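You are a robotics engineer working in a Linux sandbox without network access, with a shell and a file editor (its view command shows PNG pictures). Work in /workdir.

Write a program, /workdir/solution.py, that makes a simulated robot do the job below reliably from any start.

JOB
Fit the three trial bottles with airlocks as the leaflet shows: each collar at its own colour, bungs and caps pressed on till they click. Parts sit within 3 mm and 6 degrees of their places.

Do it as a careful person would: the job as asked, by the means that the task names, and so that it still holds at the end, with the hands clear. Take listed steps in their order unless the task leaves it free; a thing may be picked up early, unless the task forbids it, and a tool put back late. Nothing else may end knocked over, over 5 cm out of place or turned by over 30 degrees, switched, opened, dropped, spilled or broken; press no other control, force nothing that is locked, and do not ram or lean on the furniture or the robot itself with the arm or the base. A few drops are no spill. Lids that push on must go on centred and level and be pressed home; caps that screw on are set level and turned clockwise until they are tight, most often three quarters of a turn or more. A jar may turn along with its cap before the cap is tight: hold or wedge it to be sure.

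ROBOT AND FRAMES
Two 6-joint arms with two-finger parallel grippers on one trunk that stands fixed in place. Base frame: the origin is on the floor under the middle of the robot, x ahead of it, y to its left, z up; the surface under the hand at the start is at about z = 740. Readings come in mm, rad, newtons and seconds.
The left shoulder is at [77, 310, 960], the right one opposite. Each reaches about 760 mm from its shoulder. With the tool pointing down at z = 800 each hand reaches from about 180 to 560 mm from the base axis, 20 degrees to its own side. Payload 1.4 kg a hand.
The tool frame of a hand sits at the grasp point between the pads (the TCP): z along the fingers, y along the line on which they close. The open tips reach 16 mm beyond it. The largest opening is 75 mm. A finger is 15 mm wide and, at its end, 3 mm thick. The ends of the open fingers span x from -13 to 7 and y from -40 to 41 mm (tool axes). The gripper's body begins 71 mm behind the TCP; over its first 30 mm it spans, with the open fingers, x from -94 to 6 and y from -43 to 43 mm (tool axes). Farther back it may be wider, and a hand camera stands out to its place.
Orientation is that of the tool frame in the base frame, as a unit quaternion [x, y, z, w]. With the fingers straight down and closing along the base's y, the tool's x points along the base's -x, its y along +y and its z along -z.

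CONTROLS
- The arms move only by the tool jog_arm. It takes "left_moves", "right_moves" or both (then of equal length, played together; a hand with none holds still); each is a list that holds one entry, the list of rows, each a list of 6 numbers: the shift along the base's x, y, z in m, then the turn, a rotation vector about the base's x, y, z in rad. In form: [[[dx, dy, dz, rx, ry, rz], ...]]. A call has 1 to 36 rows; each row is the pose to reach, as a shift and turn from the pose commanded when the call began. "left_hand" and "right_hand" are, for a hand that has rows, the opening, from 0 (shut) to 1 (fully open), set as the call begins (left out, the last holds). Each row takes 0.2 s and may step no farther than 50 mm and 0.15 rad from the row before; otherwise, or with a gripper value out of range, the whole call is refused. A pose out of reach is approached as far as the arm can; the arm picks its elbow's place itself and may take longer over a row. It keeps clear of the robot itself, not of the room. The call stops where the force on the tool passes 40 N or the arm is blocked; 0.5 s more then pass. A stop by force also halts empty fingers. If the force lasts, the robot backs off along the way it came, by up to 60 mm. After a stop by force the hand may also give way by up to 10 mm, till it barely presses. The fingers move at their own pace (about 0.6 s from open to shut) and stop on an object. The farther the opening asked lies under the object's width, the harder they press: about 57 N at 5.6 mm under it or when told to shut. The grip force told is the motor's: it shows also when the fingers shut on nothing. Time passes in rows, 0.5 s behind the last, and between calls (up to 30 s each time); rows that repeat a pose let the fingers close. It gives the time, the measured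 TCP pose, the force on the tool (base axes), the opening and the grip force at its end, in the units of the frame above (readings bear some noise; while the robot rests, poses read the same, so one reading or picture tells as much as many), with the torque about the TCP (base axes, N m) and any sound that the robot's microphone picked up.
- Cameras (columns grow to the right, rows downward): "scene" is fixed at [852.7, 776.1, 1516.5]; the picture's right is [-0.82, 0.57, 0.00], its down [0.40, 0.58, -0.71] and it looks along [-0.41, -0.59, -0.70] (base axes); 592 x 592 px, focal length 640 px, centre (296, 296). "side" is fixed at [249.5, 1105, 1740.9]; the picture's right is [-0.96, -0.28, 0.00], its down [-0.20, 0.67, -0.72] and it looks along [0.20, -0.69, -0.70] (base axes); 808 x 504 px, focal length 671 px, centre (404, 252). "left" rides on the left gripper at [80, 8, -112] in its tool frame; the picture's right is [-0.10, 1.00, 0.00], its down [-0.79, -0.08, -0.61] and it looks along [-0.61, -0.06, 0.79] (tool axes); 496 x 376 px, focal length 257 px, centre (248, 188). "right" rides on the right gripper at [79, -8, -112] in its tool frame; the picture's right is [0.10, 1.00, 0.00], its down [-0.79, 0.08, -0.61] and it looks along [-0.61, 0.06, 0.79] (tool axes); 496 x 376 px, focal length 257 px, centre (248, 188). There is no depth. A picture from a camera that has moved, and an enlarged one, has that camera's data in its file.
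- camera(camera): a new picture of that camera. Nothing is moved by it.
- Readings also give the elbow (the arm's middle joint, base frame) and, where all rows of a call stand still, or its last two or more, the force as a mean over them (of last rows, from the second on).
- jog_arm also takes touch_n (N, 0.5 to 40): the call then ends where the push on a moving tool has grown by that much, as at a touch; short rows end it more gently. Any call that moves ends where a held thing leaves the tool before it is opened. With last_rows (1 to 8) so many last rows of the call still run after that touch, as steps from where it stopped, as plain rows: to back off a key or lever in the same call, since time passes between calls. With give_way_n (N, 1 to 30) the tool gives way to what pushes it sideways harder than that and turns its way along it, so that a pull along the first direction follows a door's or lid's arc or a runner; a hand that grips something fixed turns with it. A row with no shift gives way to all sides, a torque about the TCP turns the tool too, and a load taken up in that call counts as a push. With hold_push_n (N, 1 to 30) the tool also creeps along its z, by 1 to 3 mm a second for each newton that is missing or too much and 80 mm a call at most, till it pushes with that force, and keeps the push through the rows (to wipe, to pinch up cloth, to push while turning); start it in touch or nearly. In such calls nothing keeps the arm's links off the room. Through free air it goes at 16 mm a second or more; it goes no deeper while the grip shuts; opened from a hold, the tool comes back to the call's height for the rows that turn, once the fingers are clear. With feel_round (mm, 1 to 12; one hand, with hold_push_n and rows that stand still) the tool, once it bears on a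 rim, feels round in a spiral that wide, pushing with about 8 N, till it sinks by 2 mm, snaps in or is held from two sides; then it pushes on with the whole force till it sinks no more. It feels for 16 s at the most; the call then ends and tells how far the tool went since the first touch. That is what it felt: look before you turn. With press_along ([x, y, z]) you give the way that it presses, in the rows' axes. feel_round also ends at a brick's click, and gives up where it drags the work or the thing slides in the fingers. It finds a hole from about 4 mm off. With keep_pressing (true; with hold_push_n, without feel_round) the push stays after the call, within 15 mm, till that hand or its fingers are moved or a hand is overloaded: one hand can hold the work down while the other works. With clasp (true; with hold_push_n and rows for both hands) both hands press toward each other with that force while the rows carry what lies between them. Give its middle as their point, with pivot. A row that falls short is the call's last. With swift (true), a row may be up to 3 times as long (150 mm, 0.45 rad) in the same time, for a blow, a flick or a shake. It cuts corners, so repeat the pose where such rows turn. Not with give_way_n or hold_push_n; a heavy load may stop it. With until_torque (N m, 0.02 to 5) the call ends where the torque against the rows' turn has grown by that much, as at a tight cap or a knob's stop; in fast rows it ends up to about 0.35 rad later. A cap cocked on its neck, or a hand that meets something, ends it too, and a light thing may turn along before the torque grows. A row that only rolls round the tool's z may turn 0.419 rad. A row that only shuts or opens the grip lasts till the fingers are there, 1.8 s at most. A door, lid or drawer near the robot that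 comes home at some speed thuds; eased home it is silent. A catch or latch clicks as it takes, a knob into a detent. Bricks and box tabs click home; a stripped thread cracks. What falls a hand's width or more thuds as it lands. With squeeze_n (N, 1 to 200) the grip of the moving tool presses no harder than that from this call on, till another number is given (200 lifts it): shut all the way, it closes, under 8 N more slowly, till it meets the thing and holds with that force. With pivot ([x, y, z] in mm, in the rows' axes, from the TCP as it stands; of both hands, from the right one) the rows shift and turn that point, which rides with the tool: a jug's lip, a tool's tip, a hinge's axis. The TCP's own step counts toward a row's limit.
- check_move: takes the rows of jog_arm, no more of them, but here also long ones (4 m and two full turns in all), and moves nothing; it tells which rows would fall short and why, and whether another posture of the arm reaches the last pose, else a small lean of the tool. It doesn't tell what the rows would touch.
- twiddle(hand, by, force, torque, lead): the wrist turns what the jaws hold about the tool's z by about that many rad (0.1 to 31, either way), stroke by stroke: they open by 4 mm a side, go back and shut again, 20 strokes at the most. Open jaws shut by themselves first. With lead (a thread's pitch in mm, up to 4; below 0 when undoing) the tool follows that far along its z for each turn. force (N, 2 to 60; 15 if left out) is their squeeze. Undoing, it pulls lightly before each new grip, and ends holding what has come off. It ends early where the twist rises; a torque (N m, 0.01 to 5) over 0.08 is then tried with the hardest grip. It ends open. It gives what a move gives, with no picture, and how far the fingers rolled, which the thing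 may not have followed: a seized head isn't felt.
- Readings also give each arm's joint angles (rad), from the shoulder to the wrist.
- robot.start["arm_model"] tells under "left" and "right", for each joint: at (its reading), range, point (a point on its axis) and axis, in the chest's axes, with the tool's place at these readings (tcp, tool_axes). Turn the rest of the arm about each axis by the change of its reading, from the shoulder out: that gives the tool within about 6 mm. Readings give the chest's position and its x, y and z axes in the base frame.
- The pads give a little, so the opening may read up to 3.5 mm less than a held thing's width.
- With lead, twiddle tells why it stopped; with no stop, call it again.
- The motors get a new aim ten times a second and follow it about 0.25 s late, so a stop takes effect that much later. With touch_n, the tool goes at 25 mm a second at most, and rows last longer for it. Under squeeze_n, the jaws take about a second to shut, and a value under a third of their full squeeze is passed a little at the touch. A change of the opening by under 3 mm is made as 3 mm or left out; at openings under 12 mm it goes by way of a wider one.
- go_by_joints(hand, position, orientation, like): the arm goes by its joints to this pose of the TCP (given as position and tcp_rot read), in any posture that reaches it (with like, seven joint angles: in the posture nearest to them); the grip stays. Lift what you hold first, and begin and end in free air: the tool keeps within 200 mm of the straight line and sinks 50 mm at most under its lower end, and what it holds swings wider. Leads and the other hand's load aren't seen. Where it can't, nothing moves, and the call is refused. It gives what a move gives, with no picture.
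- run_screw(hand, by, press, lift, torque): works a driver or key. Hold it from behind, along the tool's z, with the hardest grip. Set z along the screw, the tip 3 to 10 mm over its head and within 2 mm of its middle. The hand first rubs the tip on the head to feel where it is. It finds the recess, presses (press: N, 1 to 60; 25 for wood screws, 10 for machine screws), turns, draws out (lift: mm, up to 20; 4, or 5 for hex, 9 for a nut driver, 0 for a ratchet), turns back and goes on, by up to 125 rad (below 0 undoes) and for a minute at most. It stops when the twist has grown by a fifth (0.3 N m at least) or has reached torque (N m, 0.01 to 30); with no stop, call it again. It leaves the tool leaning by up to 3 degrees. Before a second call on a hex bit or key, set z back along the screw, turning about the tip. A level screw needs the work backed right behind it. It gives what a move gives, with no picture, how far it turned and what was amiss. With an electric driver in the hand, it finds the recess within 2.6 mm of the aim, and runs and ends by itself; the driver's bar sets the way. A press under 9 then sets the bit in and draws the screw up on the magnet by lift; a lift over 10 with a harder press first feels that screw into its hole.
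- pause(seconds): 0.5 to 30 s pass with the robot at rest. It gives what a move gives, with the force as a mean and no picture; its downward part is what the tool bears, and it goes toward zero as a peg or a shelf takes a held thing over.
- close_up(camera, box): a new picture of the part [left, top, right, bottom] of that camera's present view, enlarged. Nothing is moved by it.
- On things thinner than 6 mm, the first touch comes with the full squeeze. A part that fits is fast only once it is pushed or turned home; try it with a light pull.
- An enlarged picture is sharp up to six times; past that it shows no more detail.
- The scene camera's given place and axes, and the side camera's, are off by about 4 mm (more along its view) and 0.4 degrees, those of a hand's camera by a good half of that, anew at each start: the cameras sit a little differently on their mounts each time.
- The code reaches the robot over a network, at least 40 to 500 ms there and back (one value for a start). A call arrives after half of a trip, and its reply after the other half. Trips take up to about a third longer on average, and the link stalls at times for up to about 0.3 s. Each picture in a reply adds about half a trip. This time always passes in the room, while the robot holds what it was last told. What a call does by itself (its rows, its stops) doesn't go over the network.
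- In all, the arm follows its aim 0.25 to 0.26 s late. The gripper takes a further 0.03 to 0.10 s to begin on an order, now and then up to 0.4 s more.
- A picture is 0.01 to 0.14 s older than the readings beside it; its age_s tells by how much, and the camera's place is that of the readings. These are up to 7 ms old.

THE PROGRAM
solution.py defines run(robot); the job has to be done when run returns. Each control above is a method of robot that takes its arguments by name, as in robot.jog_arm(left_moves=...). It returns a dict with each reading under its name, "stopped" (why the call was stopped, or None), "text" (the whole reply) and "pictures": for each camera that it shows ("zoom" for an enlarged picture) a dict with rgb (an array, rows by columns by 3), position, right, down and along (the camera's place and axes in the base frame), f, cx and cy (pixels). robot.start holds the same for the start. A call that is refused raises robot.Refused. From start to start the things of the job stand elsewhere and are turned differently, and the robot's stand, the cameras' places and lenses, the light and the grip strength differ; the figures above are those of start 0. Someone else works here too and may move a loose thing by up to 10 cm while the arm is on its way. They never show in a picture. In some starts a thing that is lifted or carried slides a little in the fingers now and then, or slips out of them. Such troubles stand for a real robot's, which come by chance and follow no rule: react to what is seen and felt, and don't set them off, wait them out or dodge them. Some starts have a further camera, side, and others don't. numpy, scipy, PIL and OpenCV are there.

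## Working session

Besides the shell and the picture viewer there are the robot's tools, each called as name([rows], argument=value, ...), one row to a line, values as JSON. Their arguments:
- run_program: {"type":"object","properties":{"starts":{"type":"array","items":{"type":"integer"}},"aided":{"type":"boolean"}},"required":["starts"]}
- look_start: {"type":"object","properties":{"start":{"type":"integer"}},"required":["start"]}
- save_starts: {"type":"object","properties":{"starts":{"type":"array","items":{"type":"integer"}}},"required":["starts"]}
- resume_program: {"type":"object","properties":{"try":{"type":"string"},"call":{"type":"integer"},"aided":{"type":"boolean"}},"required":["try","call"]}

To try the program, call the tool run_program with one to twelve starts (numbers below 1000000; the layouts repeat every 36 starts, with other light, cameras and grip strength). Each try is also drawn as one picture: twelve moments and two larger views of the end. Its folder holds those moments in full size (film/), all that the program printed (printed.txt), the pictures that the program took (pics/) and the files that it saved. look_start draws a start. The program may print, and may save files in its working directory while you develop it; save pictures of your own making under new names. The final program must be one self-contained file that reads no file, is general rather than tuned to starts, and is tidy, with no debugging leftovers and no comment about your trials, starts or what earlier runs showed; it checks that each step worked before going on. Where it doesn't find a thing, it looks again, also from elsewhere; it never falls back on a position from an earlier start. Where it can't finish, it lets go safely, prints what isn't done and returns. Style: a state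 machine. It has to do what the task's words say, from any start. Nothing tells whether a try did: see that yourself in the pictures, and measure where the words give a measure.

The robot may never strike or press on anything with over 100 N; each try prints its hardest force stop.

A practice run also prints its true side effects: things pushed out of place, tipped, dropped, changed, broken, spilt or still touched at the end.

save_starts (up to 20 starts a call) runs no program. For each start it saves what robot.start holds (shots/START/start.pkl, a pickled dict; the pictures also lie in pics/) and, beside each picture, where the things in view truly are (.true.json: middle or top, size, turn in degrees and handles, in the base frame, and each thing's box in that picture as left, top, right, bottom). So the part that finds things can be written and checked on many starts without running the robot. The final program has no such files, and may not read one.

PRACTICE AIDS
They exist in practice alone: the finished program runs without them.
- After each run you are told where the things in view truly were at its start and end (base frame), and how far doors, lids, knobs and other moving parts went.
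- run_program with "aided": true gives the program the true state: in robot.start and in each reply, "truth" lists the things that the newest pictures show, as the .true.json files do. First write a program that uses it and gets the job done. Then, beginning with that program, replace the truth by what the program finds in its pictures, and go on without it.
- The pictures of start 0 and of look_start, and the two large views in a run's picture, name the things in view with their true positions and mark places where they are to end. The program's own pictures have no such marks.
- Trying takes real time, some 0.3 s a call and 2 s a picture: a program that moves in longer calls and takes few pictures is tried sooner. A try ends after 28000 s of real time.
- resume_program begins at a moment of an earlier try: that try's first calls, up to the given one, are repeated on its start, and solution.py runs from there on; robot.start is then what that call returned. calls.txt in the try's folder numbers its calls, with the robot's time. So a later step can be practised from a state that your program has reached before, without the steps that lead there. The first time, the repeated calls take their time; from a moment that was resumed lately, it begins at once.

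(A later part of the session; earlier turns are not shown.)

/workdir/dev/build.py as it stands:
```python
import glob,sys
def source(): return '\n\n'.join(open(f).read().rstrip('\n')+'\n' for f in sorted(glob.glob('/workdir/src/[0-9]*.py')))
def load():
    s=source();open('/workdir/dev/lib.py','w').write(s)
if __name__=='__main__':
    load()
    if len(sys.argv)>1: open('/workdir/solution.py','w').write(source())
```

```bash
cd /workdir; ls; ls dev src; wc -l src/*; cat dev/use.sh; cat tmp/cfg.json
```

```text
dev
pics
runs
shots
solution.py
src
start0
tmp
dev:
__pycache__
beam.py
build.py
cal1.py
cal2.py
collect.py
data.py
drive.py
e.py
ed.py
exp1.py
fit0.py
hand1.py
hand2.py
kin0.py
leaf.py
lib.py
m.py
m1.py
o.sh
own1.py
own2.py
own3.py
play.py
play2.py
play3.py
plot.py
probe1.py
probe2.py
probe3.py
prof.py
prof2.py
s.py
st.py
t_b.py
t_c.py
t_d.py
t_furn.py
t_inf.py
t_osc.py
t_parts.py
t_rel.py
t_route.py
t_stand.py
t_stand2.py
t_stiff.py
t_vp.py
t_x.py
tools_montage.py
tools_truth.py
top.py
use.sh
util.py
v1.py
z.py

src:
00_head.py
10_geometry.py
20_shapes.py
30_vision.py
40_robot.py
50_finding.py
55_bench.py
60_planning.py
65_grasping.py
70_rig.py
75_looking.py
80_job.py
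    21 src/00_head.py
   326 src/10_geometry.py
   132 src/20_shapes.py
   271 src/30_vision.py
   300 src/40_robot.py
   291 src/50_finding.py
    84 src/55_bench.py
    93 src/60_planning.py
   209 src/65_grasping.py
   181 src/70_rig.py
   122 src/75_looking.py
   343 src/80_job.py
  2373 total
#!/bin/bash
# use.sh MODULE SECONDS: point solution.py at a dev module, under a wall-clock alarm
cd /workdir; python3 dev/build.py
cat > solution.py <<X
import sys,signal;sys.path.insert(0,'/workdir/dev')
def _late(*a): raise SystemExit('alarm')
signal.signal(signal.SIGALRM,_late);signal.alarm($2)
from $1 import run
X
{"verbose":["insert","press"]}
```

```bash
cd /workdir; cat src/00_head* src/10_geometry* src/20_shapes*
```

```text
"""Fit three trial bottles with airlocks, in the order that the leaflet shows.

Lengths are in mm and angles in rad. A pose is a 4x4 matrix. The world frame is the robot's
base frame, pinned to the bottle stand: both arms are calibrated against the stand.
"""
import itertools
from dataclasses import dataclass
from functools import cache, cached_property

import cv2
import numpy as np
from numpy.lib.stride_tricks import sliding_window_view
from scipy.linalg import block_diag
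from scipy.optimize import least_squares
from scipy.sparse.csgraph import dijkstra
from scipy.spatial import ConvexHull
from scipy.spatial.distance import cdist
from scipy.spatial.transform import Rotation

DEG = np.pi / 180
EX, EY, UP = np.eye(3)
# ---------------------------------------------------------------------------------------------
# Geometry
# ---------------------------------------------------------------------------------------------

def norm(v):
    return np.linalg.norm(v, axis=-1)


def unit(v):
    return v / (norm(v)[..., None] + 1e-12)


def angle_between(a, b):
    return np.arccos(np.clip(np.dot(a, b), -1, 1))


def shift(p):
    """The pose(s) that only translate by p."""
    p = np.asarray(p, float)
    pose = np.tile(np.eye(4), p.shape[:-1] + (1, 1))
    pose[..., :3, 3] = p
    return pose


def turn(axis, angle=1.0):
    """The pose(s) that only turn, by the rotation vector axis * angle."""
    vector = np.asarray(angle, float)[..., None] * axis
    pose = shift(np.zeros_like(vector))
    matrices = Rotation.from_rotvec(vector.reshape(-1, 3)).as_matrix()
    pose[..., :3, :3] = matrices.reshape(vector.shape + (3,))
    return pose


def inverse(pose):
    return np.linalg.inv(pose)


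def apply(pose, points):
    """Points carried by a pose; n points and m poses give m x n points."""
    points = np.asarray(points, float)
    moved = np.atleast_2d(points) @ np.swapaxes(pose[..., :3, :3], -1, -2) + pose[..., None, :3, 3]
    return moved[..., 0, :] if points.ndim == 1 else moved


def nudge(pose, twist):
    """A pose shifted by twist[:3] and turned about its own origin by twist[3:] (world axes)."""
    moved = turn(np.asarray(twist[3:], float)) @ pose
    moved[:3, 3] = pose[:3, 3] + twist[:3]
    return moved


def twist_between(start, end):
    rotation = Rotation.from_matrix(end[:3, :3] @ start[:3, :3].T).as_rotvec()
    return np.r_[end[:3, 3] - start[:3, 3], rotation]


def leaning(place, heading=0.0, tilt=0.0):
    """The pose at a place whose z axis leans by tilt towards a compass heading."""
    return shift(place) @ turn(UP, heading) @ turn(EY, tilt)


def grid(xs, ys, zs):
    return np.array(list(itertools.product(xs, ys, zs)), float)


def line_points(start, end, step):
    count = max(2, int(norm(end - start) / step))
    share = (np.arange(count)[:, None] + 0.5) / count
    return start + share * (end - start), np.tile(unit(end - start), (count, 1))


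def circle_points(centre, radius, step):
    count = max(12, int(2 * np.pi * radius / step))
    angle = (np.arange(count) + 0.3) * 2 * np.pi / count
    cos, sin = np.cos(angle), np.sin(angle)
    return centre + radius * np.c_[cos, sin, 0 * cos], np.c_[-sin, cos, 0 * cos]


def rectangle_points(centre, half_x, half_y, step):
    corners = centre + np.array([(-1, -1, 0), (1, -1, 0), (1, 1, 0), (-1, 1, 0)]) * [half_x, half_y, 0]
    return joined(line_points(corners[i - 1], corners[i], step) for i in range(4))


def joined(pieces):
    """One (points, tangents) pair from a list of them."""
    pieces = list(pieces) + [(np.zeros((0, 3)), np.zeros((0, 3)))]
    return np.vstack([p[0] for p in pieces]), np.vstack([p[1] for p in pieces])


class Lathe:
    """A solid of revolution. Its (radius, height) profile runs outwards along the bottom first."""

    def __init__(self, profile, translucent=False, crease=25 * DEG):
        self.start = np.array(profile, float)
        self.height = self.start[:, 1].max()
        self.start[:, 1] -= self.height / 2
        self.end = np.roll(self.start, -1, axis=0)
        self.normal = unit((self.end - self.start)[:, ::-1] * [1, -1])
        self.level = (self.normal * self.start).sum(1)
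        self.radius = self.start[:, 0].max()
        self.bound = norm(self.start).max()
        self.step = max(self.bound / 25, 1.0)
        self.corners = np.vstack([circle_points(height * UP, self.radius, 4)[0]
                                  for height in (-self.height / 2, self.height / 2)])
        self.translucent, self.crease = translucent, crease

    def edges(self, eye, step):
        """Points and tangents of the creases and contours that show from a point of view."""
        pieces = []
        reach, bearing = np.hypot(eye[0], eye[1]), np.arctan2(eye[1], eye[0])
        for i, (radius, height) in enumerate(self.start):
            if radius > 0:
                points, tangents = circle_points(height * UP, radius, step)
                seen_from = np.c_[points[:, :2] @ eye[:2] / radius, np.full(len(points), eye[2])]
                before, after = (seen_from @ self.normal[k] > self.level[k] for k in (i - 1, i))
                sharp = angle_between(self.normal[i - 1], self.normal[i]) > self.crease
                shows = (before != after) | (sharp & (before | self.translucent))
                pieces.append((points[shows], tangents[shows]))
            outward, upward = self.normal[i]
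            grazing = (self.level[i] - upward * eye[2]) / (outward * reach + 1e-9)
            wall = radius > 0 and norm(self.end[i] - self.start[i]) > step / 2
            if wall and abs(grazing) < 1 and (outward > 0 or not self.translucent):
                for side in (-1, 1):
                    spin = turn(UP, bearing + side * np.arccos(grazing))[:3, [0, 2]]
                    pieces.append(line_points(spin @ self.start[i], spin @ self.end[i], step))
        points, tangents = joined(pieces)
        if self.translucent:
            return points, tangents
        shows = ~self.hides(points, eye)
        return points[shows], tangents[shows]

    def hides(self, points, eye):
        """Whether the solid stands between each point and the eye; a translucent one shows what is in it."""
        hidden, ray = np.zeros(len(points), bool), unit(eye - points)
        outward, upward = self.normal.T
        base, slope = self.level - upward * points[:, 2:], -upward * ray[:, 2:]
        flat, flat_ray = points[:, None, :2], ray[:, None, :2]
        a = outward ** 2 * (flat_ray ** 2).sum(2) - slope ** 2 + 1e-12
        b = outward ** 2 * (flat * flat_ray).sum(2) - base * slope
        c = outward ** 2 * (flat ** 2).sum(2) - base ** 2
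        root = np.sqrt(np.maximum(b * b - a * c, 0))
        for far in ((-b + root) / a, (-b - root) / a):
            hit = points[:, None] + far[..., None] * ray[:, None]
            hit = np.dstack([norm(hit[..., :2]), hit[..., 2]])
            detour = norm(hit - self.start) + norm(hit - self.end) - norm(self.end - self.start)
            hidden |= ((detour < 1e-3) & (far > 0.7) & (far < norm(eye - points)[:, None])).any(1)
        if self.translucent:
            hidden &= (norm(points[:, :2]) > self.radius) | (points[:, 2] < -self.height / 7)
        return hidden

    @cached_property
    def distance_map(self):
        """Signed distance to the profile on a grid of 0.25 mm, with 20 mm of border."""
        outline = (self.start + [0, self.height / 2 + 20]) * 4 - 0.5
        size = (int(self.height + 40) * 4, int(self.radius + 20) * 4)
        inside = cv2.fillPoly(np.zeros(size, np.uint8), [np.int32(outline * 16)], 1, shift=4)
        return (cv2.distanceTransform(1 - inside, cv2.DIST_L2, 0)
                - cv2.distanceTransform(inside, cv2.DIST_L2, 0)) / 4

    def distance(self, points):
        rows, columns = self.distance_map.shape
        column, row = norm(points[..., :2]) * 4, (points[..., 2] + self.height / 2 + 20) * 4
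        near_column, near_row = np.clip(column, 0, columns - 1), np.clip(row, 0, rows - 1)
        return (self.distance_map[near_row.astype(int), near_column.astype(int)]
                + np.hypot(column - near_column, row - near_row) / 4)

    @cached_property
    def fill(self):
        """A few points spread over the surface."""
        points = self.surface(self.bound / 8)
        return points[np.linspace(0, len(points) - 1, 40).astype(int)]

    def surface(self, step):
        """Points spread over the surface."""
        rings = [point for start, end in zip(self.start, self.end)
                 for point in np.linspace(start, end, int(norm(end - start) / step) + 1, False)]
        return np.vstack([circle_points(height * UP, radius, step)[0] for radius, height in rings])


class Squashed:
    """A soft solid, flattened along a direction to a share of its width."""

    def __init__(self, shape, direction, share):
        self.shape, self.matrix = shape, np.eye(3) - (1 - share) * np.outer(direction, direction)
        self.bound, self.step, self.corners = shape.bound, shape.step, shape.corners

    def edges(self, eye, step):
        points, tangents = self.shape.edges(eye @ inverse(self.matrix), step)
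        return points @ self.matrix, unit(tangents @ self.matrix)

    def hides(self, points, eye):
        return self.shape.hides(points @ inverse(self.matrix), eye @ inverse(self.matrix))


class Stack:
    """Things that move as one solid."""

    def __init__(self, things):
        self.things, self.corners = things, np.vstack([thing.corners for thing in things])
        self.bound, self.step = norm(self.corners).max(), min(thing.shape.step for thing in things)

    def edges(self, eye, step):
        pieces = [thing.edges(eye, step * thing.shape.step / self.step) for thing in self.things]
        for i, other in itertools.permutations(range(len(pieces)), 2):
            shows = ~self.things[other].hides(pieces[i][0], eye)
            pieces[i] = pieces[i][0][shows], pieces[i][1][shows]
        return joined(pieces)

    def hides(self, points, eye):
        return np.any([thing.hides(points, eye) for thing in self.things], axis=0)


class Block:
    """A convex solid, with markings (a function of the step that gives their edges) on top."""

    def __init__(self, corners, markings=None):
        self.corners = np.array(corners, float)
        hull = ConvexHull(self.corners)
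        self.planes = np.unique(hull.equations.round(5), axis=0)
        self.bound = norm(self.corners).max()
        self.step = self.bound / 35
        self.markings = markings
        self.creases = []
        for i, face in enumerate(hull.simplices):
            for k, j in enumerate(hull.neighbors[i]):
                if i < j and hull.equations[i, :3] @ hull.equations[j, :3] < 0.99:
                    self.creases.append((self.corners[np.delete(face, k)], hull.equations[[i, j]]))

    def edges(self, eye, step):
        pieces = [line_points(*ends, step) for ends, faces in self.creases
                  if (faces[:, :3] @ eye + faces[:, 3] > 0).any()]
        return joined(pieces + (self.markings(step) if self.markings else []))

    def hides(self, points, eye):
        start = points @ self.planes[:, :3].T + self.planes[:, 3] + 0.05
        end = self.planes[:, :3] @ eye + self.planes[:, 3] + 0.05
        crossing = start / (start - end + 1e-12)
        enters = np.where(start > end, crossing, 0).max(1)
        leaves = np.where(start <= end, crossing, 1).min(1)
        return np.maximum(enters, 0) < np.minimum(leaves, 1)

    def distance(self, points):
        return (points @ self.planes[:, :3].T + self.planes[:, 3]).max(-1)


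class Wire:
    """Edges alone, given as chains of points."""

    def __init__(self, chains):
        self.chains = [np.array(chain, float) for chain in chains]
        self.bound = norm(np.vstack(self.chains)).max()
        self.step = self.bound / 50

    def edges(self, eye, step):
        return joined(line_points(a, b, step) for chain in self.chains for a, b in zip(chain, chain[1:]))


class Balls:
    """A solid made of balls, each given as (x, y, z, radius)."""

    def __init__(self, balls):
        self.centres, self.radii = balls[:, :3], balls[:, 3]
        self.bound = (norm(self.centres) + self.radii).max()
        self.corners = np.vstack([self.centres - balls[:, 3:], self.centres + balls[:, 3:]])

    def hides(self, points, eye):
        ray, towards = unit(points - eye), self.centres - eye
        along = ray @ towards.T
        return ((norm(towards) ** 2 - along ** 2 < self.radii ** 2) & (along > self.radii)
                & (along < norm(points - eye)[:, None])).any(1)

    def distance(self, points):
        return (cdist(points, self.centres) - self.radii).min(-1)


def box(xs, ys, zs, markings=None):
    return Block(grid(xs, ys, zs), markings)


@dataclass(eq=False)
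class Thing:
    """A solid at a pose, and how well pictures bear that out."""
    kind: str
    shape: object
    pose: np.ndarray
    score: float = 1.0

    @property
    def place(self):
        return self.pose[:3, 3]

    @property
    def axis(self):
        return self.pose[:3, 2]

    @property
    def corners(self):
        return apply(self.pose, self.shape.corners)

    def at(self, pose):
        return Thing(self.kind, self.shape, pose, self.score)

    def edges(self, eye, step):
        points, tangents = self.shape.edges(apply(inverse(self.pose), eye), step)
        return apply(self.pose, points), tangents @ self.pose[:3, :3].T

    def hides(self, points, eye):
        local = inverse(self.pose)
        return self.shape.hides(apply(local, points), apply(local, eye))

    def distance(self, points):
        return self.shape.distance((points - self.place) @ self.pose[:3, :3])


def clearance(centres, radii, obstacles, enough=30.0):
    """For each set of balls, its least distance from the obstacles, counted up to `enough`."""
    flat, reach = centres.reshape(-1, 3), np.broadcast_to(radii, centres.shape[:-1]).ravel()
    gaps = np.full(len(flat), enough)
    lows, highs = (flat - reach[:, None] - enough).T, (flat + reach[:, None] + enough).T
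    for thing in obstacles:
        corners, near = thing.corners, np.arange(len(flat))
        for k in (2, 1, 0):
            near = near[(lows[k, near] < corners[:, k].max()) & (highs[k, near] > corners[:, k].min())]
        if len(near):
            gaps[near] = np.minimum(gaps[near], thing.distance(flat[near]) - reach[near])
    return gaps.reshape(centres.shape[:-1]).min(-1, initial=enough)
# ---------------------------------------------------------------------------------------------
# The shapes of the parts, the furniture and the robot
# ---------------------------------------------------------------------------------------------

TABLE_TOP = 740.0
WELLS = {"red": np.array([-84.0, 4, 15]), "yellow": np.array([0.0, 4, 15]),
         "green": np.array([84.0, 4, 15])}
LABELS = {colour: well - [0, 37.8, 0] for colour, well in WELLS.items()}


def stand_markings(step):
    return ([circle_points(well, 26.95, step) for well in WELLS.values()]
            + [rectangle_points(label, 28.15, 7.65, step) for label in LABELS.values()])


STAND = box((-128, 128), (-44, 44), (-15, 15), stand_markings)

BOTTLE = Lathe([(0, 0), (24, 0), (25.9, 2.3), (25.9, 71), (24.8, 76), (21.1, 79.1), (14.1, 80.2),
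                (14.05, 94.4), (14.8, 95.1), (14.9, 98.9), (14.1, 100), (11.65, 100),
                (11.1, 98.9), (11, 80), (0, 80)])
COLLAR = Lathe([(15.6, 0), (21, 0), (21, 10.1), (20.2, 11), (16.75, 11), (15.55, 9.75)])
BUNG = Lathe([(4.75, 0), (9.1, 0), (10.65, 2.5), (10.7, 14), (16.2, 14), (17, 14.8), (17, 24),
              (16, 25), (6.3, 25), (4.8, 23.4)])
BODY = Lathe([(0, 0), (3.2, 0), (4.5, 1.6), (4.5, 21.2), (15.35, 21.2), (15.6, 22.2), (15.6, 62), (15.1, 63), (14, 63),
              (14, 23.5), (6.1, 23.5), (6.1, 50), (4.7, 51.9), (0, 51.9)], translucent=True, crease=40 * DEG)
BELL = Lathe([(7.5, 0), (10.35, 0), (10.4, 24.3), (9.5, 25.5), (0, 25.5), (0, 23.5), (7.5, 23.5)])
CAP = Lathe([(16.5, 0), (19, 0), (18.95, 9.85), (18, 11), (0, 11), (0, 9), (16.5, 9)])


@dataclass
class Part:
    """A kind of part: how it looks and lies, where it is gripped, and how it is fitted."""
    shape: Lathe
    colour: str
    area: float          # of its colour in a picture, in square mm
    tilts: tuple         # at which it may be found, in degrees
    sure: float          # the edge match from which on it counts as found
    there: float         # the same for a close look at where it should be
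    bands: tuple         # to grip: (radius, from height, to height, heights of the grip, depths)
    base: str            # the part that it is fitted to
    rise: float          # of its middle over that part's
    depth: float         # from first entering to its seat
    rests: tuple = (0,)  # tilts at which it can be put down
    aim: float = 1.2     # how exactly it has to be held over its seat
    drop: float = 0.0    # the way that it falls into its seat
    near: float = 4.5    # how near to that it has to be to be let go
    clicks: bool = False
    fine: bool = True    # whether fitting it takes the other hand's camera too
    squeeze: float = 10  # in N, for carrying it


FLAT = ((4, 7), (7, 10, 12, 13.5, 15))
PARTS = {
    "bottle": Part(BOTTLE, "amber", 2500, (0, 72, 92), 0.4, 0.27,
                   ((25.9, 3, 71, (20, 38, 50, 62), (0,)), (14.9, 94, 100, (95,), (4, 9))),
                   "stand", 30, 20, rests=(0, 90), fine=False, squeeze=30),
    **{f"{colour} collar": Part(COLLAR, colour, 600, (0, 25), 0.45, 0.45, ((21, 0, 10.5, *FLAT),),
                                "bottle", 35.5, 20, fine=False) for colour in WELLS},
    "bung": Part(BUNG, "white", 300, (0, 62, 90, 180), 0.47, 0.42, ((17, 14.5, 24.5, (19.5,), (3, 7, 10, 13)),),
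                 "bottle", 50, 12.5, rests=(0, 62, 90), near=6, clicks=True),
    "body": Part(BODY, "clear", 1100, (0, 65, 90, 180), 0.28, 0.24,
                 ((15.9, 21, 63, (26, 40, 53), (3, 10)), (4.5, 2, 20, (7,), (9, 13))),
                 "bung", 22.3, 21.7, rests=(90,), near=7),
    "bell": Part(BELL, "white", 300, (0, 90, 180), 0.47, 0.42, ((10.4, 0, 24.5, (8, 14, 20, 22.5), (7, 11, 13.5)),),
                 "body", 10.1, 34.2, rests=(0, 90), drop=22, near=4),
    "cap": Part(CAP, "blue", 1000, (0, 25, 180), 0.45, 0.45, ((19, 0, 10.5, *FLAT),),
                "body", 28.9, 8.1, rests=(0, 90), aim=0.8, clicks=True)}
LEAFLET_STEPS = [[(f"{colour} collar" if name == "collar" else name, colour) for colour in WELLS]
                 for name in ("bottle", "collar", "bung", "body", "bell", "cap")]

LEFT_BOARD, RIGHT_BOARD = box((-125, 125), (-120, 120), (-5, 5)), box((-125, 125), (-110, 110), (-5, 5))
RACK = box((-25, 25), (-100, 100), (-15, 15))
RACK_ON_BOARD = shift([75, 0, 20])

LEAFLET_FACE = shift(2 * UP) @ turn(EY, -60 * DEG)


def leaflet_markings(step):
    lines = ([[(x, -203, 0), (x, 203, 0)] for x in (96, 184, 271)]
             + [[(8, y, 0), (271, y, 0)] for y in (-68, 68)])
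    panel = rectangle_points(np.array([46, -137, 0]), 21, 62, step)
    return [line_points(*apply(LEAFLET_FACE, line), step) for line in lines] + [
        (apply(LEAFLET_FACE, panel[0]), panel[1] @ LEAFLET_FACE[:3, :3].T)]


LEAFLET = Block([corner for y in (-210, 210) for corner in (
    *apply(LEAFLET_FACE, [(0, y, 0), (297, y, 0)]), (0, y, 0), (150, y, 0))], leaflet_markings)

# The other kit's things, with their middles as seen from the foot of its orange ring.
OTHER_KIT = [(Lathe([(0, 0), (21, 0), (21, 14), (28, 26), (28, 50), (0, 50)]), (-86, 0, 25)),
             (Lathe([(18, 0), (29, 0), (29, 14), (18, 14)]), (0, 0, 7)),
             (Lathe([(0, 0), (42, 0), (42, 70), (28, 88), (28, 100), (0, 100)], True), (100, -10, 50)),
             (Lathe([(0, 0), (21, 0), (21, 32), (0, 32)]), (190, 5, 16)),
             (Lathe([(0, 0), (30, 0), (30, 6), (9, 6), (9, 20), (0, 20)]), (279, -5, 10)),
             (box((-210, 210), (-200, 200), (0, 1)), (80, 245, 0)), (LEAFLET, (325, 255, 0))]

# A finger's outline in the tool's frame, as (x, z, thickness): its tip, then its root.
FINGER = ([(-7, 16, 2.7), (6.5, 16, 2.7), (-22, -2, 6), (-30, -12, 7.5), (6.5, -12, 7.5)],
          [(-30, -12, 7.5), (6.5, -12, 7.5), (-62, -38, 19), (-95, -55, 26), (6.5, -55, 26)])
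FINGER_BLOCKS = {side: [Block([(x, side * y, z) for x, z, thick in piece for y in (0, thick)])
                        for piece in FINGER] for side in (-1, 1)}
OPEN_FINGERS = Wire([[(x, side * y, z) for x, y, z in chain] for side in (-1, 1) for chain in (
    [(6.4, 40.1, 12.05), (6.4, 44.35, -11.95), (6.4, 59.4, -47.95)],
    [(-9.3, 37.5, 10.05), (-20.5, 37.5, -3.95), (-31.6, 37.5, -21.95)],
    [(6.4, 38.2, 13.65), (6.4, 39.3, 13.65)])])
FINGER_BALLS = np.array([(x, radius, z, radius) for z, radius, xs in (
    (14.5, 1.5, (-6, -0.5, 4.7)), (10, 2, (-10, -3, 4.5)), (4, 2.6, (-14, -5, 4)),
    (-4, 3.4, (-20, -8.5, 3)), (-14, 4.8, (-28, -13, 1.5)), (-26, 7.2, (-38, -19, -0.5)),
    (-40, 10.5, (-52, -28, -4)), (-54, 13, (-84, -58, -32, -6))) for x in xs])
HAND_BALLS = np.array([(x, y, -73, 18) for x in (-82, -57, -32, -7) for y in (-29, 0, 29)]
                      + [(-44, 0, z, 33) for z in (-105, -135, -165)]
                      + [(x, 0, -122, 12) for x in (5, 28, 51)], float)
CAMERA_BALL = np.array([86, 8, -122, 21.0])
WRIST_BALLS = np.array([(-45, 0, 0, 36), (-78, 0, 0, 36), (-40, 0, -45, 36), (0, 0, -74, 46)], float)
FOREARM_BALLS = np.array([(-60 * min(z / 60, 1), 0, z, 45) for z in (0, 50, 100, 150, 200)], float)
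UPPER_ARM_BALLS = np.array([(0, 0, z, 50) for z in (0, 66, 132, 198)], float)
OPEN = 75.0


def region(kind, xs, ys, zs):
    """An upright box given by its bounds in the base frame."""
    middle = np.mean([xs, ys, zs], axis=1)
    return Thing(kind, box(*(np.array([xs, ys, zs]) - middle[:, None])), shift(middle))


TRUNK = [region("trunk", (-80, 176), (-430, 430), (818, 870)),
         region("trunk", (-85, -5), (-40, 40), (870, 1700)),
         region("trunk", (-10, 135), (230, 370), (870, 940)),
         region("trunk", (-10, 135), (-370, -230), (870, 940))]
TABLE = region("table", (100, 1100), (-700, 1400), (700, TABLE_TOP))
UNSURVEYED = [region("unknown", (150, 1100), (-700, 1400), (700, 865)),
              region("unknown", (620, 1100), (-200, 1400), (700, 1150))]
```

```bash
cd /workdir; cat src/30_vision*
```

```text
# ---------------------------------------------------------------------------------------------
# Pictures, and fitting solids to their edges
# ---------------------------------------------------------------------------------------------

def camera_pose(picture):
    axes = np.array([picture["right"], picture["down"], picture["along"]], float).T
    return shift(picture["position"]) @ turn(Rotation.from_matrix(axes).as_rotvec())


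def sample(image, pixels):
    """Values of an image at pixel positions of any shape; zero outside it."""
    flat = (pixels.reshape(-1, 2) - 0.5).astype(np.float32)
    grid = np.pad(flat, ((0, 256 - len(flat) % 256), (0, 0))).reshape(-1, 256, 2)
    values = cv2.remap(image, grid, None, cv2.INTER_LINEAR)
    return values.reshape((-1,) + image.shape[2:])[:len(flat)].reshape(
        pixels.shape[:-1] + image.shape[2:])


class View:
    """A picture, its camera's pose, how well that is known, and the robot's parts before it."""

    def __init__(self, picture, pose):
        self.rgb, self.focal = picture["rgb"], picture["f"]
        self.centre = np.array([picture["cx"], picture["cy"]], float)
        self.size = np.array(self.rgb.shape[1::-1])
        self.picture, self.pose = picture, pose
        self.doubt, self.screens, self.marks = 1.0, [], None

    @property
    def eye(self):
        return self.pose[:3, 3]

    def project(self, points):
        local = (points - self.eye) @ self.pose[:3, :3]
        return self.centre + self.focal * local[..., :2] / np.maximum(local[..., 2:], 1e-3)

    def ray(self, pixels):
        local = (np.asarray(pixels, float) - self.centre) / self.focal
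        return unit(local @ self.pose[:3, :2].T + self.pose[:3, 2])

    def on_level(self, pixels, height):
        ray = self.ray(pixels)
        return self.eye + ray * (height - self.eye[2]) / np.minimum(ray[..., 2:], -1e-3)

    def scale(self, point):
        """Pixels per mm at a point."""
        return self.focal / max((point - self.eye) @ self.pose[:3, 2], 1.0)

    def shows(self, points, others=(), border=3):
        pixels = self.project(points)
        shown = ((pixels > border) & (pixels < self.size - border)).all(-1)
        shown &= (points - self.eye) @ self.pose[:3, 2] > 0
        for thing in itertools.chain(self.screens, others):
            towards = thing.place - self.eye
            if (norm(np.cross(unit(points - self.eye), towards)) < thing.shape.bound).any():
                shown &= ~thing.hides(points, self.eye)
        return shown

    def outline(self, thing, step, others=()):
        """A thing's visible edges: their points, pixels and normals in the picture."""
        points, tangents = thing.edges(self.eye, step)
        shown = self.shows(points, others)
        points, pixels = points[shown], self.project(points[shown])
        along = unit(self.project(points + 0.1 * tangents[shown]) - pixels)
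        return points, pixels, along[:, ::-1] * [-1, 1]

    @cached_property
    def smooth(self):
        return cv2.GaussianBlur(self.rgb.astype(np.float32), (0, 0), 0.9)

    @cached_property
    def tensor(self):
        """Colour gradient as (cos, sin) of its doubled angle times its square, and the square."""
        dx, dy = (cv2.Sobel(self.smooth, cv2.CV_32F, k, 1 - k, scale=1 / 8) for k in (1, 0))
        return np.dstack([(dx * dx - dy * dy).sum(2), 2 * (dx * dy).sum(2),
                          (dx * dx + dy * dy).sum(2)])

    @cached_property
    def faint(self):
        """The squared gradient at which an edge begins to stand out from the grain."""
        return max(8 * float(np.percentile(self.tensor[::3, ::3, 2], 35)), 3.0)

    @cached_property
    def directions(self):
        """Edge direction as a doubled angle, of length 1 on clear edges and 0 on blank ground."""
        return self.tensor[..., :2] / (self.tensor[..., 2:] + self.faint)

    @cached_property
    def hsv(self):
        """Hue in degrees, saturation from 0 to 1, and value, each as an image."""
        return cv2.split(cv2.cvtColor(self.smooth, cv2.COLOR_RGB2HSV))

    def around(self, place, radius, scale, marks=None):
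        """The part of the view round a place, shrunk to at most `scale` pixels per mm."""
        middle, half = self.project(place), 1.15 * radius * self.scale(place)
        low = np.clip(middle - half, 0, self.size - 16).astype(int)
        high = np.clip(middle + half, low + 16, self.size).astype(int)
        factor = min(scale / self.scale(place), 1.0)

        def cut(image):
            return cv2.resize(image[low[1]:high[1], low[0]:high[0]], None, fx=factor, fy=factor,
                              interpolation=cv2.INTER_AREA)

        cx, cy = (self.centre - low) * factor
        part = View({"rgb": cut(self.rgb), "f": self.focal * factor, "cx": cx, "cy": cy}, self.pose)
        part.doubt, part.screens, part.faint = self.doubt, self.screens, self.faint
        part.marks = None if marks is None else cut(marks.astype(np.float32))
        return part

    def agreement(self, thing, slides, others=(), few=8):
        """How well a thing's outline, and its fill with any marks, agree when slid by pixels.

        Edges of a rare direction weigh more. An outline of which only `few` points show counts half.
        """
        _, pixels, normals = self.outline(thing, 3 * thing.shape.step, others)
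        found = sample(self.directions, pixels + slides[:, None]).reshape(len(slides), -1)
        wanted = doubled(normals)
        weights = 1 / (1 + wanted @ wanted.sum(0) / (len(wanted) + few))
        scores = found @ (wanted * weights[:, None]).ravel().astype(np.float32) / (weights.sum() + few)
        if self.marks is not None:
            fill = self.project(apply(thing.pose, thing.shape.fill))
            scores += 0.4 * sample(self.marks, fill + slides[:, None]).mean(1)
        return scores

    def slide(self, thing, radius, others=()):
        """The thing slid across the line of sight to where it agrees best, and scored."""
        scale = self.scale(thing.place)
        slides = square(int(radius * scale))
        scores = self.agreement(thing, slides, others)
        moved = shift(self.pose[:3, :2] @ slides[scores.argmax()] / scale) @ thing.pose
        return Thing(thing.kind, thing.shape, moved, float(scores.max()))

    def find_edges(self, pixels, normals, reach):
        """How far along each normal the likeliest edge lies, and how clear it is (0 to 1)."""
        steps = np.linspace(-reach - 1, reach + 1, 4 * int(min(reach, 10)) + 9)
        tensor = sample(self.tensor, pixels[:, None] + steps[:, None] * normals[:, None])
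        across = (tensor[..., :2] * doubled(normals)[:, None]).sum(2)
        strength = np.maximum(across + tensor[..., 2], 0) ** 0.5
        clear = np.clip(across / (tensor[..., 2] + self.faint), 0, 1)
        left, middle, right = strength[:, :-2], strength[:, 1:-1], strength[:, 2:]
        merit = ((middle > left) & (middle >= right)) * clear[:, 1:-1] * middle ** 0.3
        merit = merit * np.exp(-(steps[1:-1] / reach) ** 2)
        best = (np.arange(len(pixels)), merit.argmax(1))
        bend = np.minimum(left[best] - 2 * middle[best] + right[best], -1e-6)
        fine = np.clip((left[best] - right[best]) / (2 * bend), -1, 1) * (steps[1] - steps[0])
        return steps[1:-1][best[1]] + fine, clear[:, 1:-1][best] * (merit[best] > 0)


def square(half):
    steps = np.arange(-half, half + 1)
    return np.stack(np.meshgrid(steps, steps), -1).reshape(-1, 2)


def doubled(normals):
    return np.stack([normals[..., 0] ** 2 - normals[..., 1] ** 2,
                     2 * normals[..., 0] * normals[..., 1]], -1)


@dataclass
class Fit:
    """A fitted thing, the share of its visible edges that were found, and their length."""
    thing: Thing
    match: float
    seen: float
    covariance: np.ndarray


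def edge_equations(thing, view, middle, slack, reach, others):
    """One equation for each edge point, in the thing's twist and the picture's slide, swell and roll."""
    points, pixels, normals = view.outline(thing, thing.shape.step, others)
    scale, outward = view.scale(middle), pixels - view.project(middle)
    modes = np.stack([0 * outward + [scale, 0], 0 * outward + [0, scale], outward, outward[:, ::-1] * [-1, 1]], 1)
    sliding, pixels = (modes * normals[:, None]).sum(2), pixels + slack @ modes
    window, noise = max(reach * scale, 1.5), max(0.5, 0.15 * scale)
    gaps, clear = view.find_edges(pixels, normals, window)
    depth, sight = (points - view.eye) @ view.pose[:3, 2], ((pixels - view.centre) * normals).sum(1)
    push = np.c_[normals * view.focal, -sight] @ view.pose[:3, :3].T / depth[:, None]
    slopes = np.c_[push, np.cross(points - thing.place, push), sliding]
    return slopes / noise, gaps / noise, clear, np.full(len(points), max(0.4 * window / noise, 1.2))


def leeway(shifts, turns, frame=np.eye(4)):
    """A prior on a twist: how far a thing may shift and turn, along and about a frame's axes."""
    axes = frame[:3, :3]
    return block_diag(*(axes / np.square(spread) @ axes.T for spread in (shifts, turns)))


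def first_slack(things, view, others):
    """The slide (mm) within a view's doubt that best lays the things on their edges; no swell or roll."""
    if view.doubt < 1.5:
        return np.zeros(4)
    bound = max(norm(thing.place - things[0].place) + thing.shape.bound for thing in things)
    coarse = view.around(things[0].place, bound + 2 * view.doubt, np.clip(60 / things[0].shape.bound, 0.6, 1.8))
    scale = coarse.scale(things[0].place)
    slides = square(int(2 * view.doubt * scale))
    scores = np.mean([coarse.agreement(thing, slides, others) for thing in things], axis=0)
    return np.r_[slides[np.argmax(scores - 0.02 * (norm(slides) / scale / view.doubt) ** 2)] / scale, 0, 0]


def fit_together(things, leeways, views, reaches, others=()):
    """Move things till their edges lie on those in the pictures; returns a Fit for each.

    reaches: how far to look for edges (mm), round by round. Each picture may slide by its doubt
    and swell and roll a little, for all things alike, so that their relative places come out better than
    the cameras' poses are known.
    """
    anchors, count = things, 6 * len(things)
    doubts = [view.doubt * np.array([1, 1, 0.002, 0.002]) + [0, 0, 0.003, 0] for view in views]
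    prior = block_diag(*leeways, np.diag(np.ravel(doubts) ** -2))
    slack = np.array([first_slack(things, view, others) for view in views])
    for reach in reaches:
        equations = []
        for (i, thing), (k, view) in itertools.product(enumerate(things), enumerate(views)):
            screens = list(others) + things[:i] + things[i + 1:]
            slopes, *rest = edge_equations(thing, view, anchors[0].place, slack[k], reach, screens)
            rows = np.zeros((len(slopes), len(prior)))
            rows[:, np.r_[6 * i:6 * i + 6, count + 4 * k:count + 4 * k + 4]] = slopes
            equations.append((rows, *rest, np.full(len(rows), i)))
        rows, gaps, weights, widths, owners = map(np.concatenate, zip(*equations))
        state = np.concatenate([twist_between(anchor.pose, thing.pose)
                                for anchor, thing in zip(anchors, things)] + [slack.ravel()])
        change = np.zeros(len(prior))
        for _ in range(4):
            trust = weights / (1 + ((gaps - rows @ change) / widths) ** 2) ** 2
            hessian = rows.T @ (rows * trust[:, None]) / 4 + prior
            change = np.linalg.solve(hessian, rows.T @ (trust * gaps) / 4 - prior @ state)
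        things = [thing.at(nudge(thing.pose, change[6 * i:6 * i + 6])) for i, thing in enumerate(things)]
        slack = slack + change[count:].reshape(-1, 4)
    found, covariance = np.sqrt(weights) * (abs(gaps - rows @ change) < 1.5), np.linalg.inv(hessian)
    return [Fit(thing, found[owners == i].sum() / max((owners == i).sum(), 1),
                (owners == i).sum() * thing.shape.step, covariance[6 * i:6 * i + 6, 6 * i:6 * i + 6])
            for i, thing in enumerate(things)]


def fit(thing, prior, views, reaches, others=()):
    return fit_together([thing], [prior], views, reaches, others)[0]


def best_fit(guesses, views, radius, prior, reaches, others=(), count=4):
    """Slide each guess over the first view, fit the likeliest to all, and return the best."""
    coarse = views[0].around(guesses[0].place, guesses[0].shape.bound + 1.5 * radius, 0.7)
    slid = sorted((coarse.slide(guess, radius, others) for guess in guesses), key=lambda thing: -thing.score)
    return max((fit(thing, prior, views, reaches, others) for thing in slid[:count]),
               key=lambda seen: seen.match)


def best_shift(thing, shifts, views, others=()):
    """The thing shifted by the one of these vectors that most views bear out, and scored."""
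    scores = np.zeros(len(shifts))
    for view in views:
        slack = square(int(round(view.doubt * view.scale(thing.place) * 0.7)))
        slides = view.project(thing.place + shifts)[:, None] - view.project(thing.place) + slack
        scores += view.agreement(thing, slides.reshape(-1, 2), others).reshape(len(shifts), -1).max(1)
    return Thing(thing.kind, thing.shape, shift(shifts[scores.argmax()]) @ thing.pose, scores.max())


def best_offset(anchor, thing, ways, spread, views, others):
    """The one of these shifts of a thing against an anchor that the views together bear out best."""
    middle = max(anchor.place, thing.place, key=lambda place: place[2]) - 25 * UP
    scores = -0.02 * (norm(ways) / spread) ** 2
    for view in views:
        coarse = view.around(middle, 90, 1.6)
        scale, slides = coarse.scale(middle), coarse.project(middle + ways) - coarse.project(middle)
        slack, half = int(2.2 * view.doubt * scale), int(abs(slides).max()) + 1
        on_anchor = coarse.agreement(anchor, square(slack), [*others, thing], 25)
        on_anchor -= 0.02 * (norm(square(slack)) / scale / view.doubt) ** 2
        on_thing = coarse.agreement(thing, square(slack + half), [*others, anchor], 25)
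        windows = sliding_window_view(on_thing.reshape(2 * (slack + half) + 1, -1), (2 * slack + 1,) * 2)
        both = (windows + on_anchor.reshape(windows.shape[2:])).max((2, 3))
        scores += sample(both, slides + half + 0.5)
    return ways[scores.argmax()]
```

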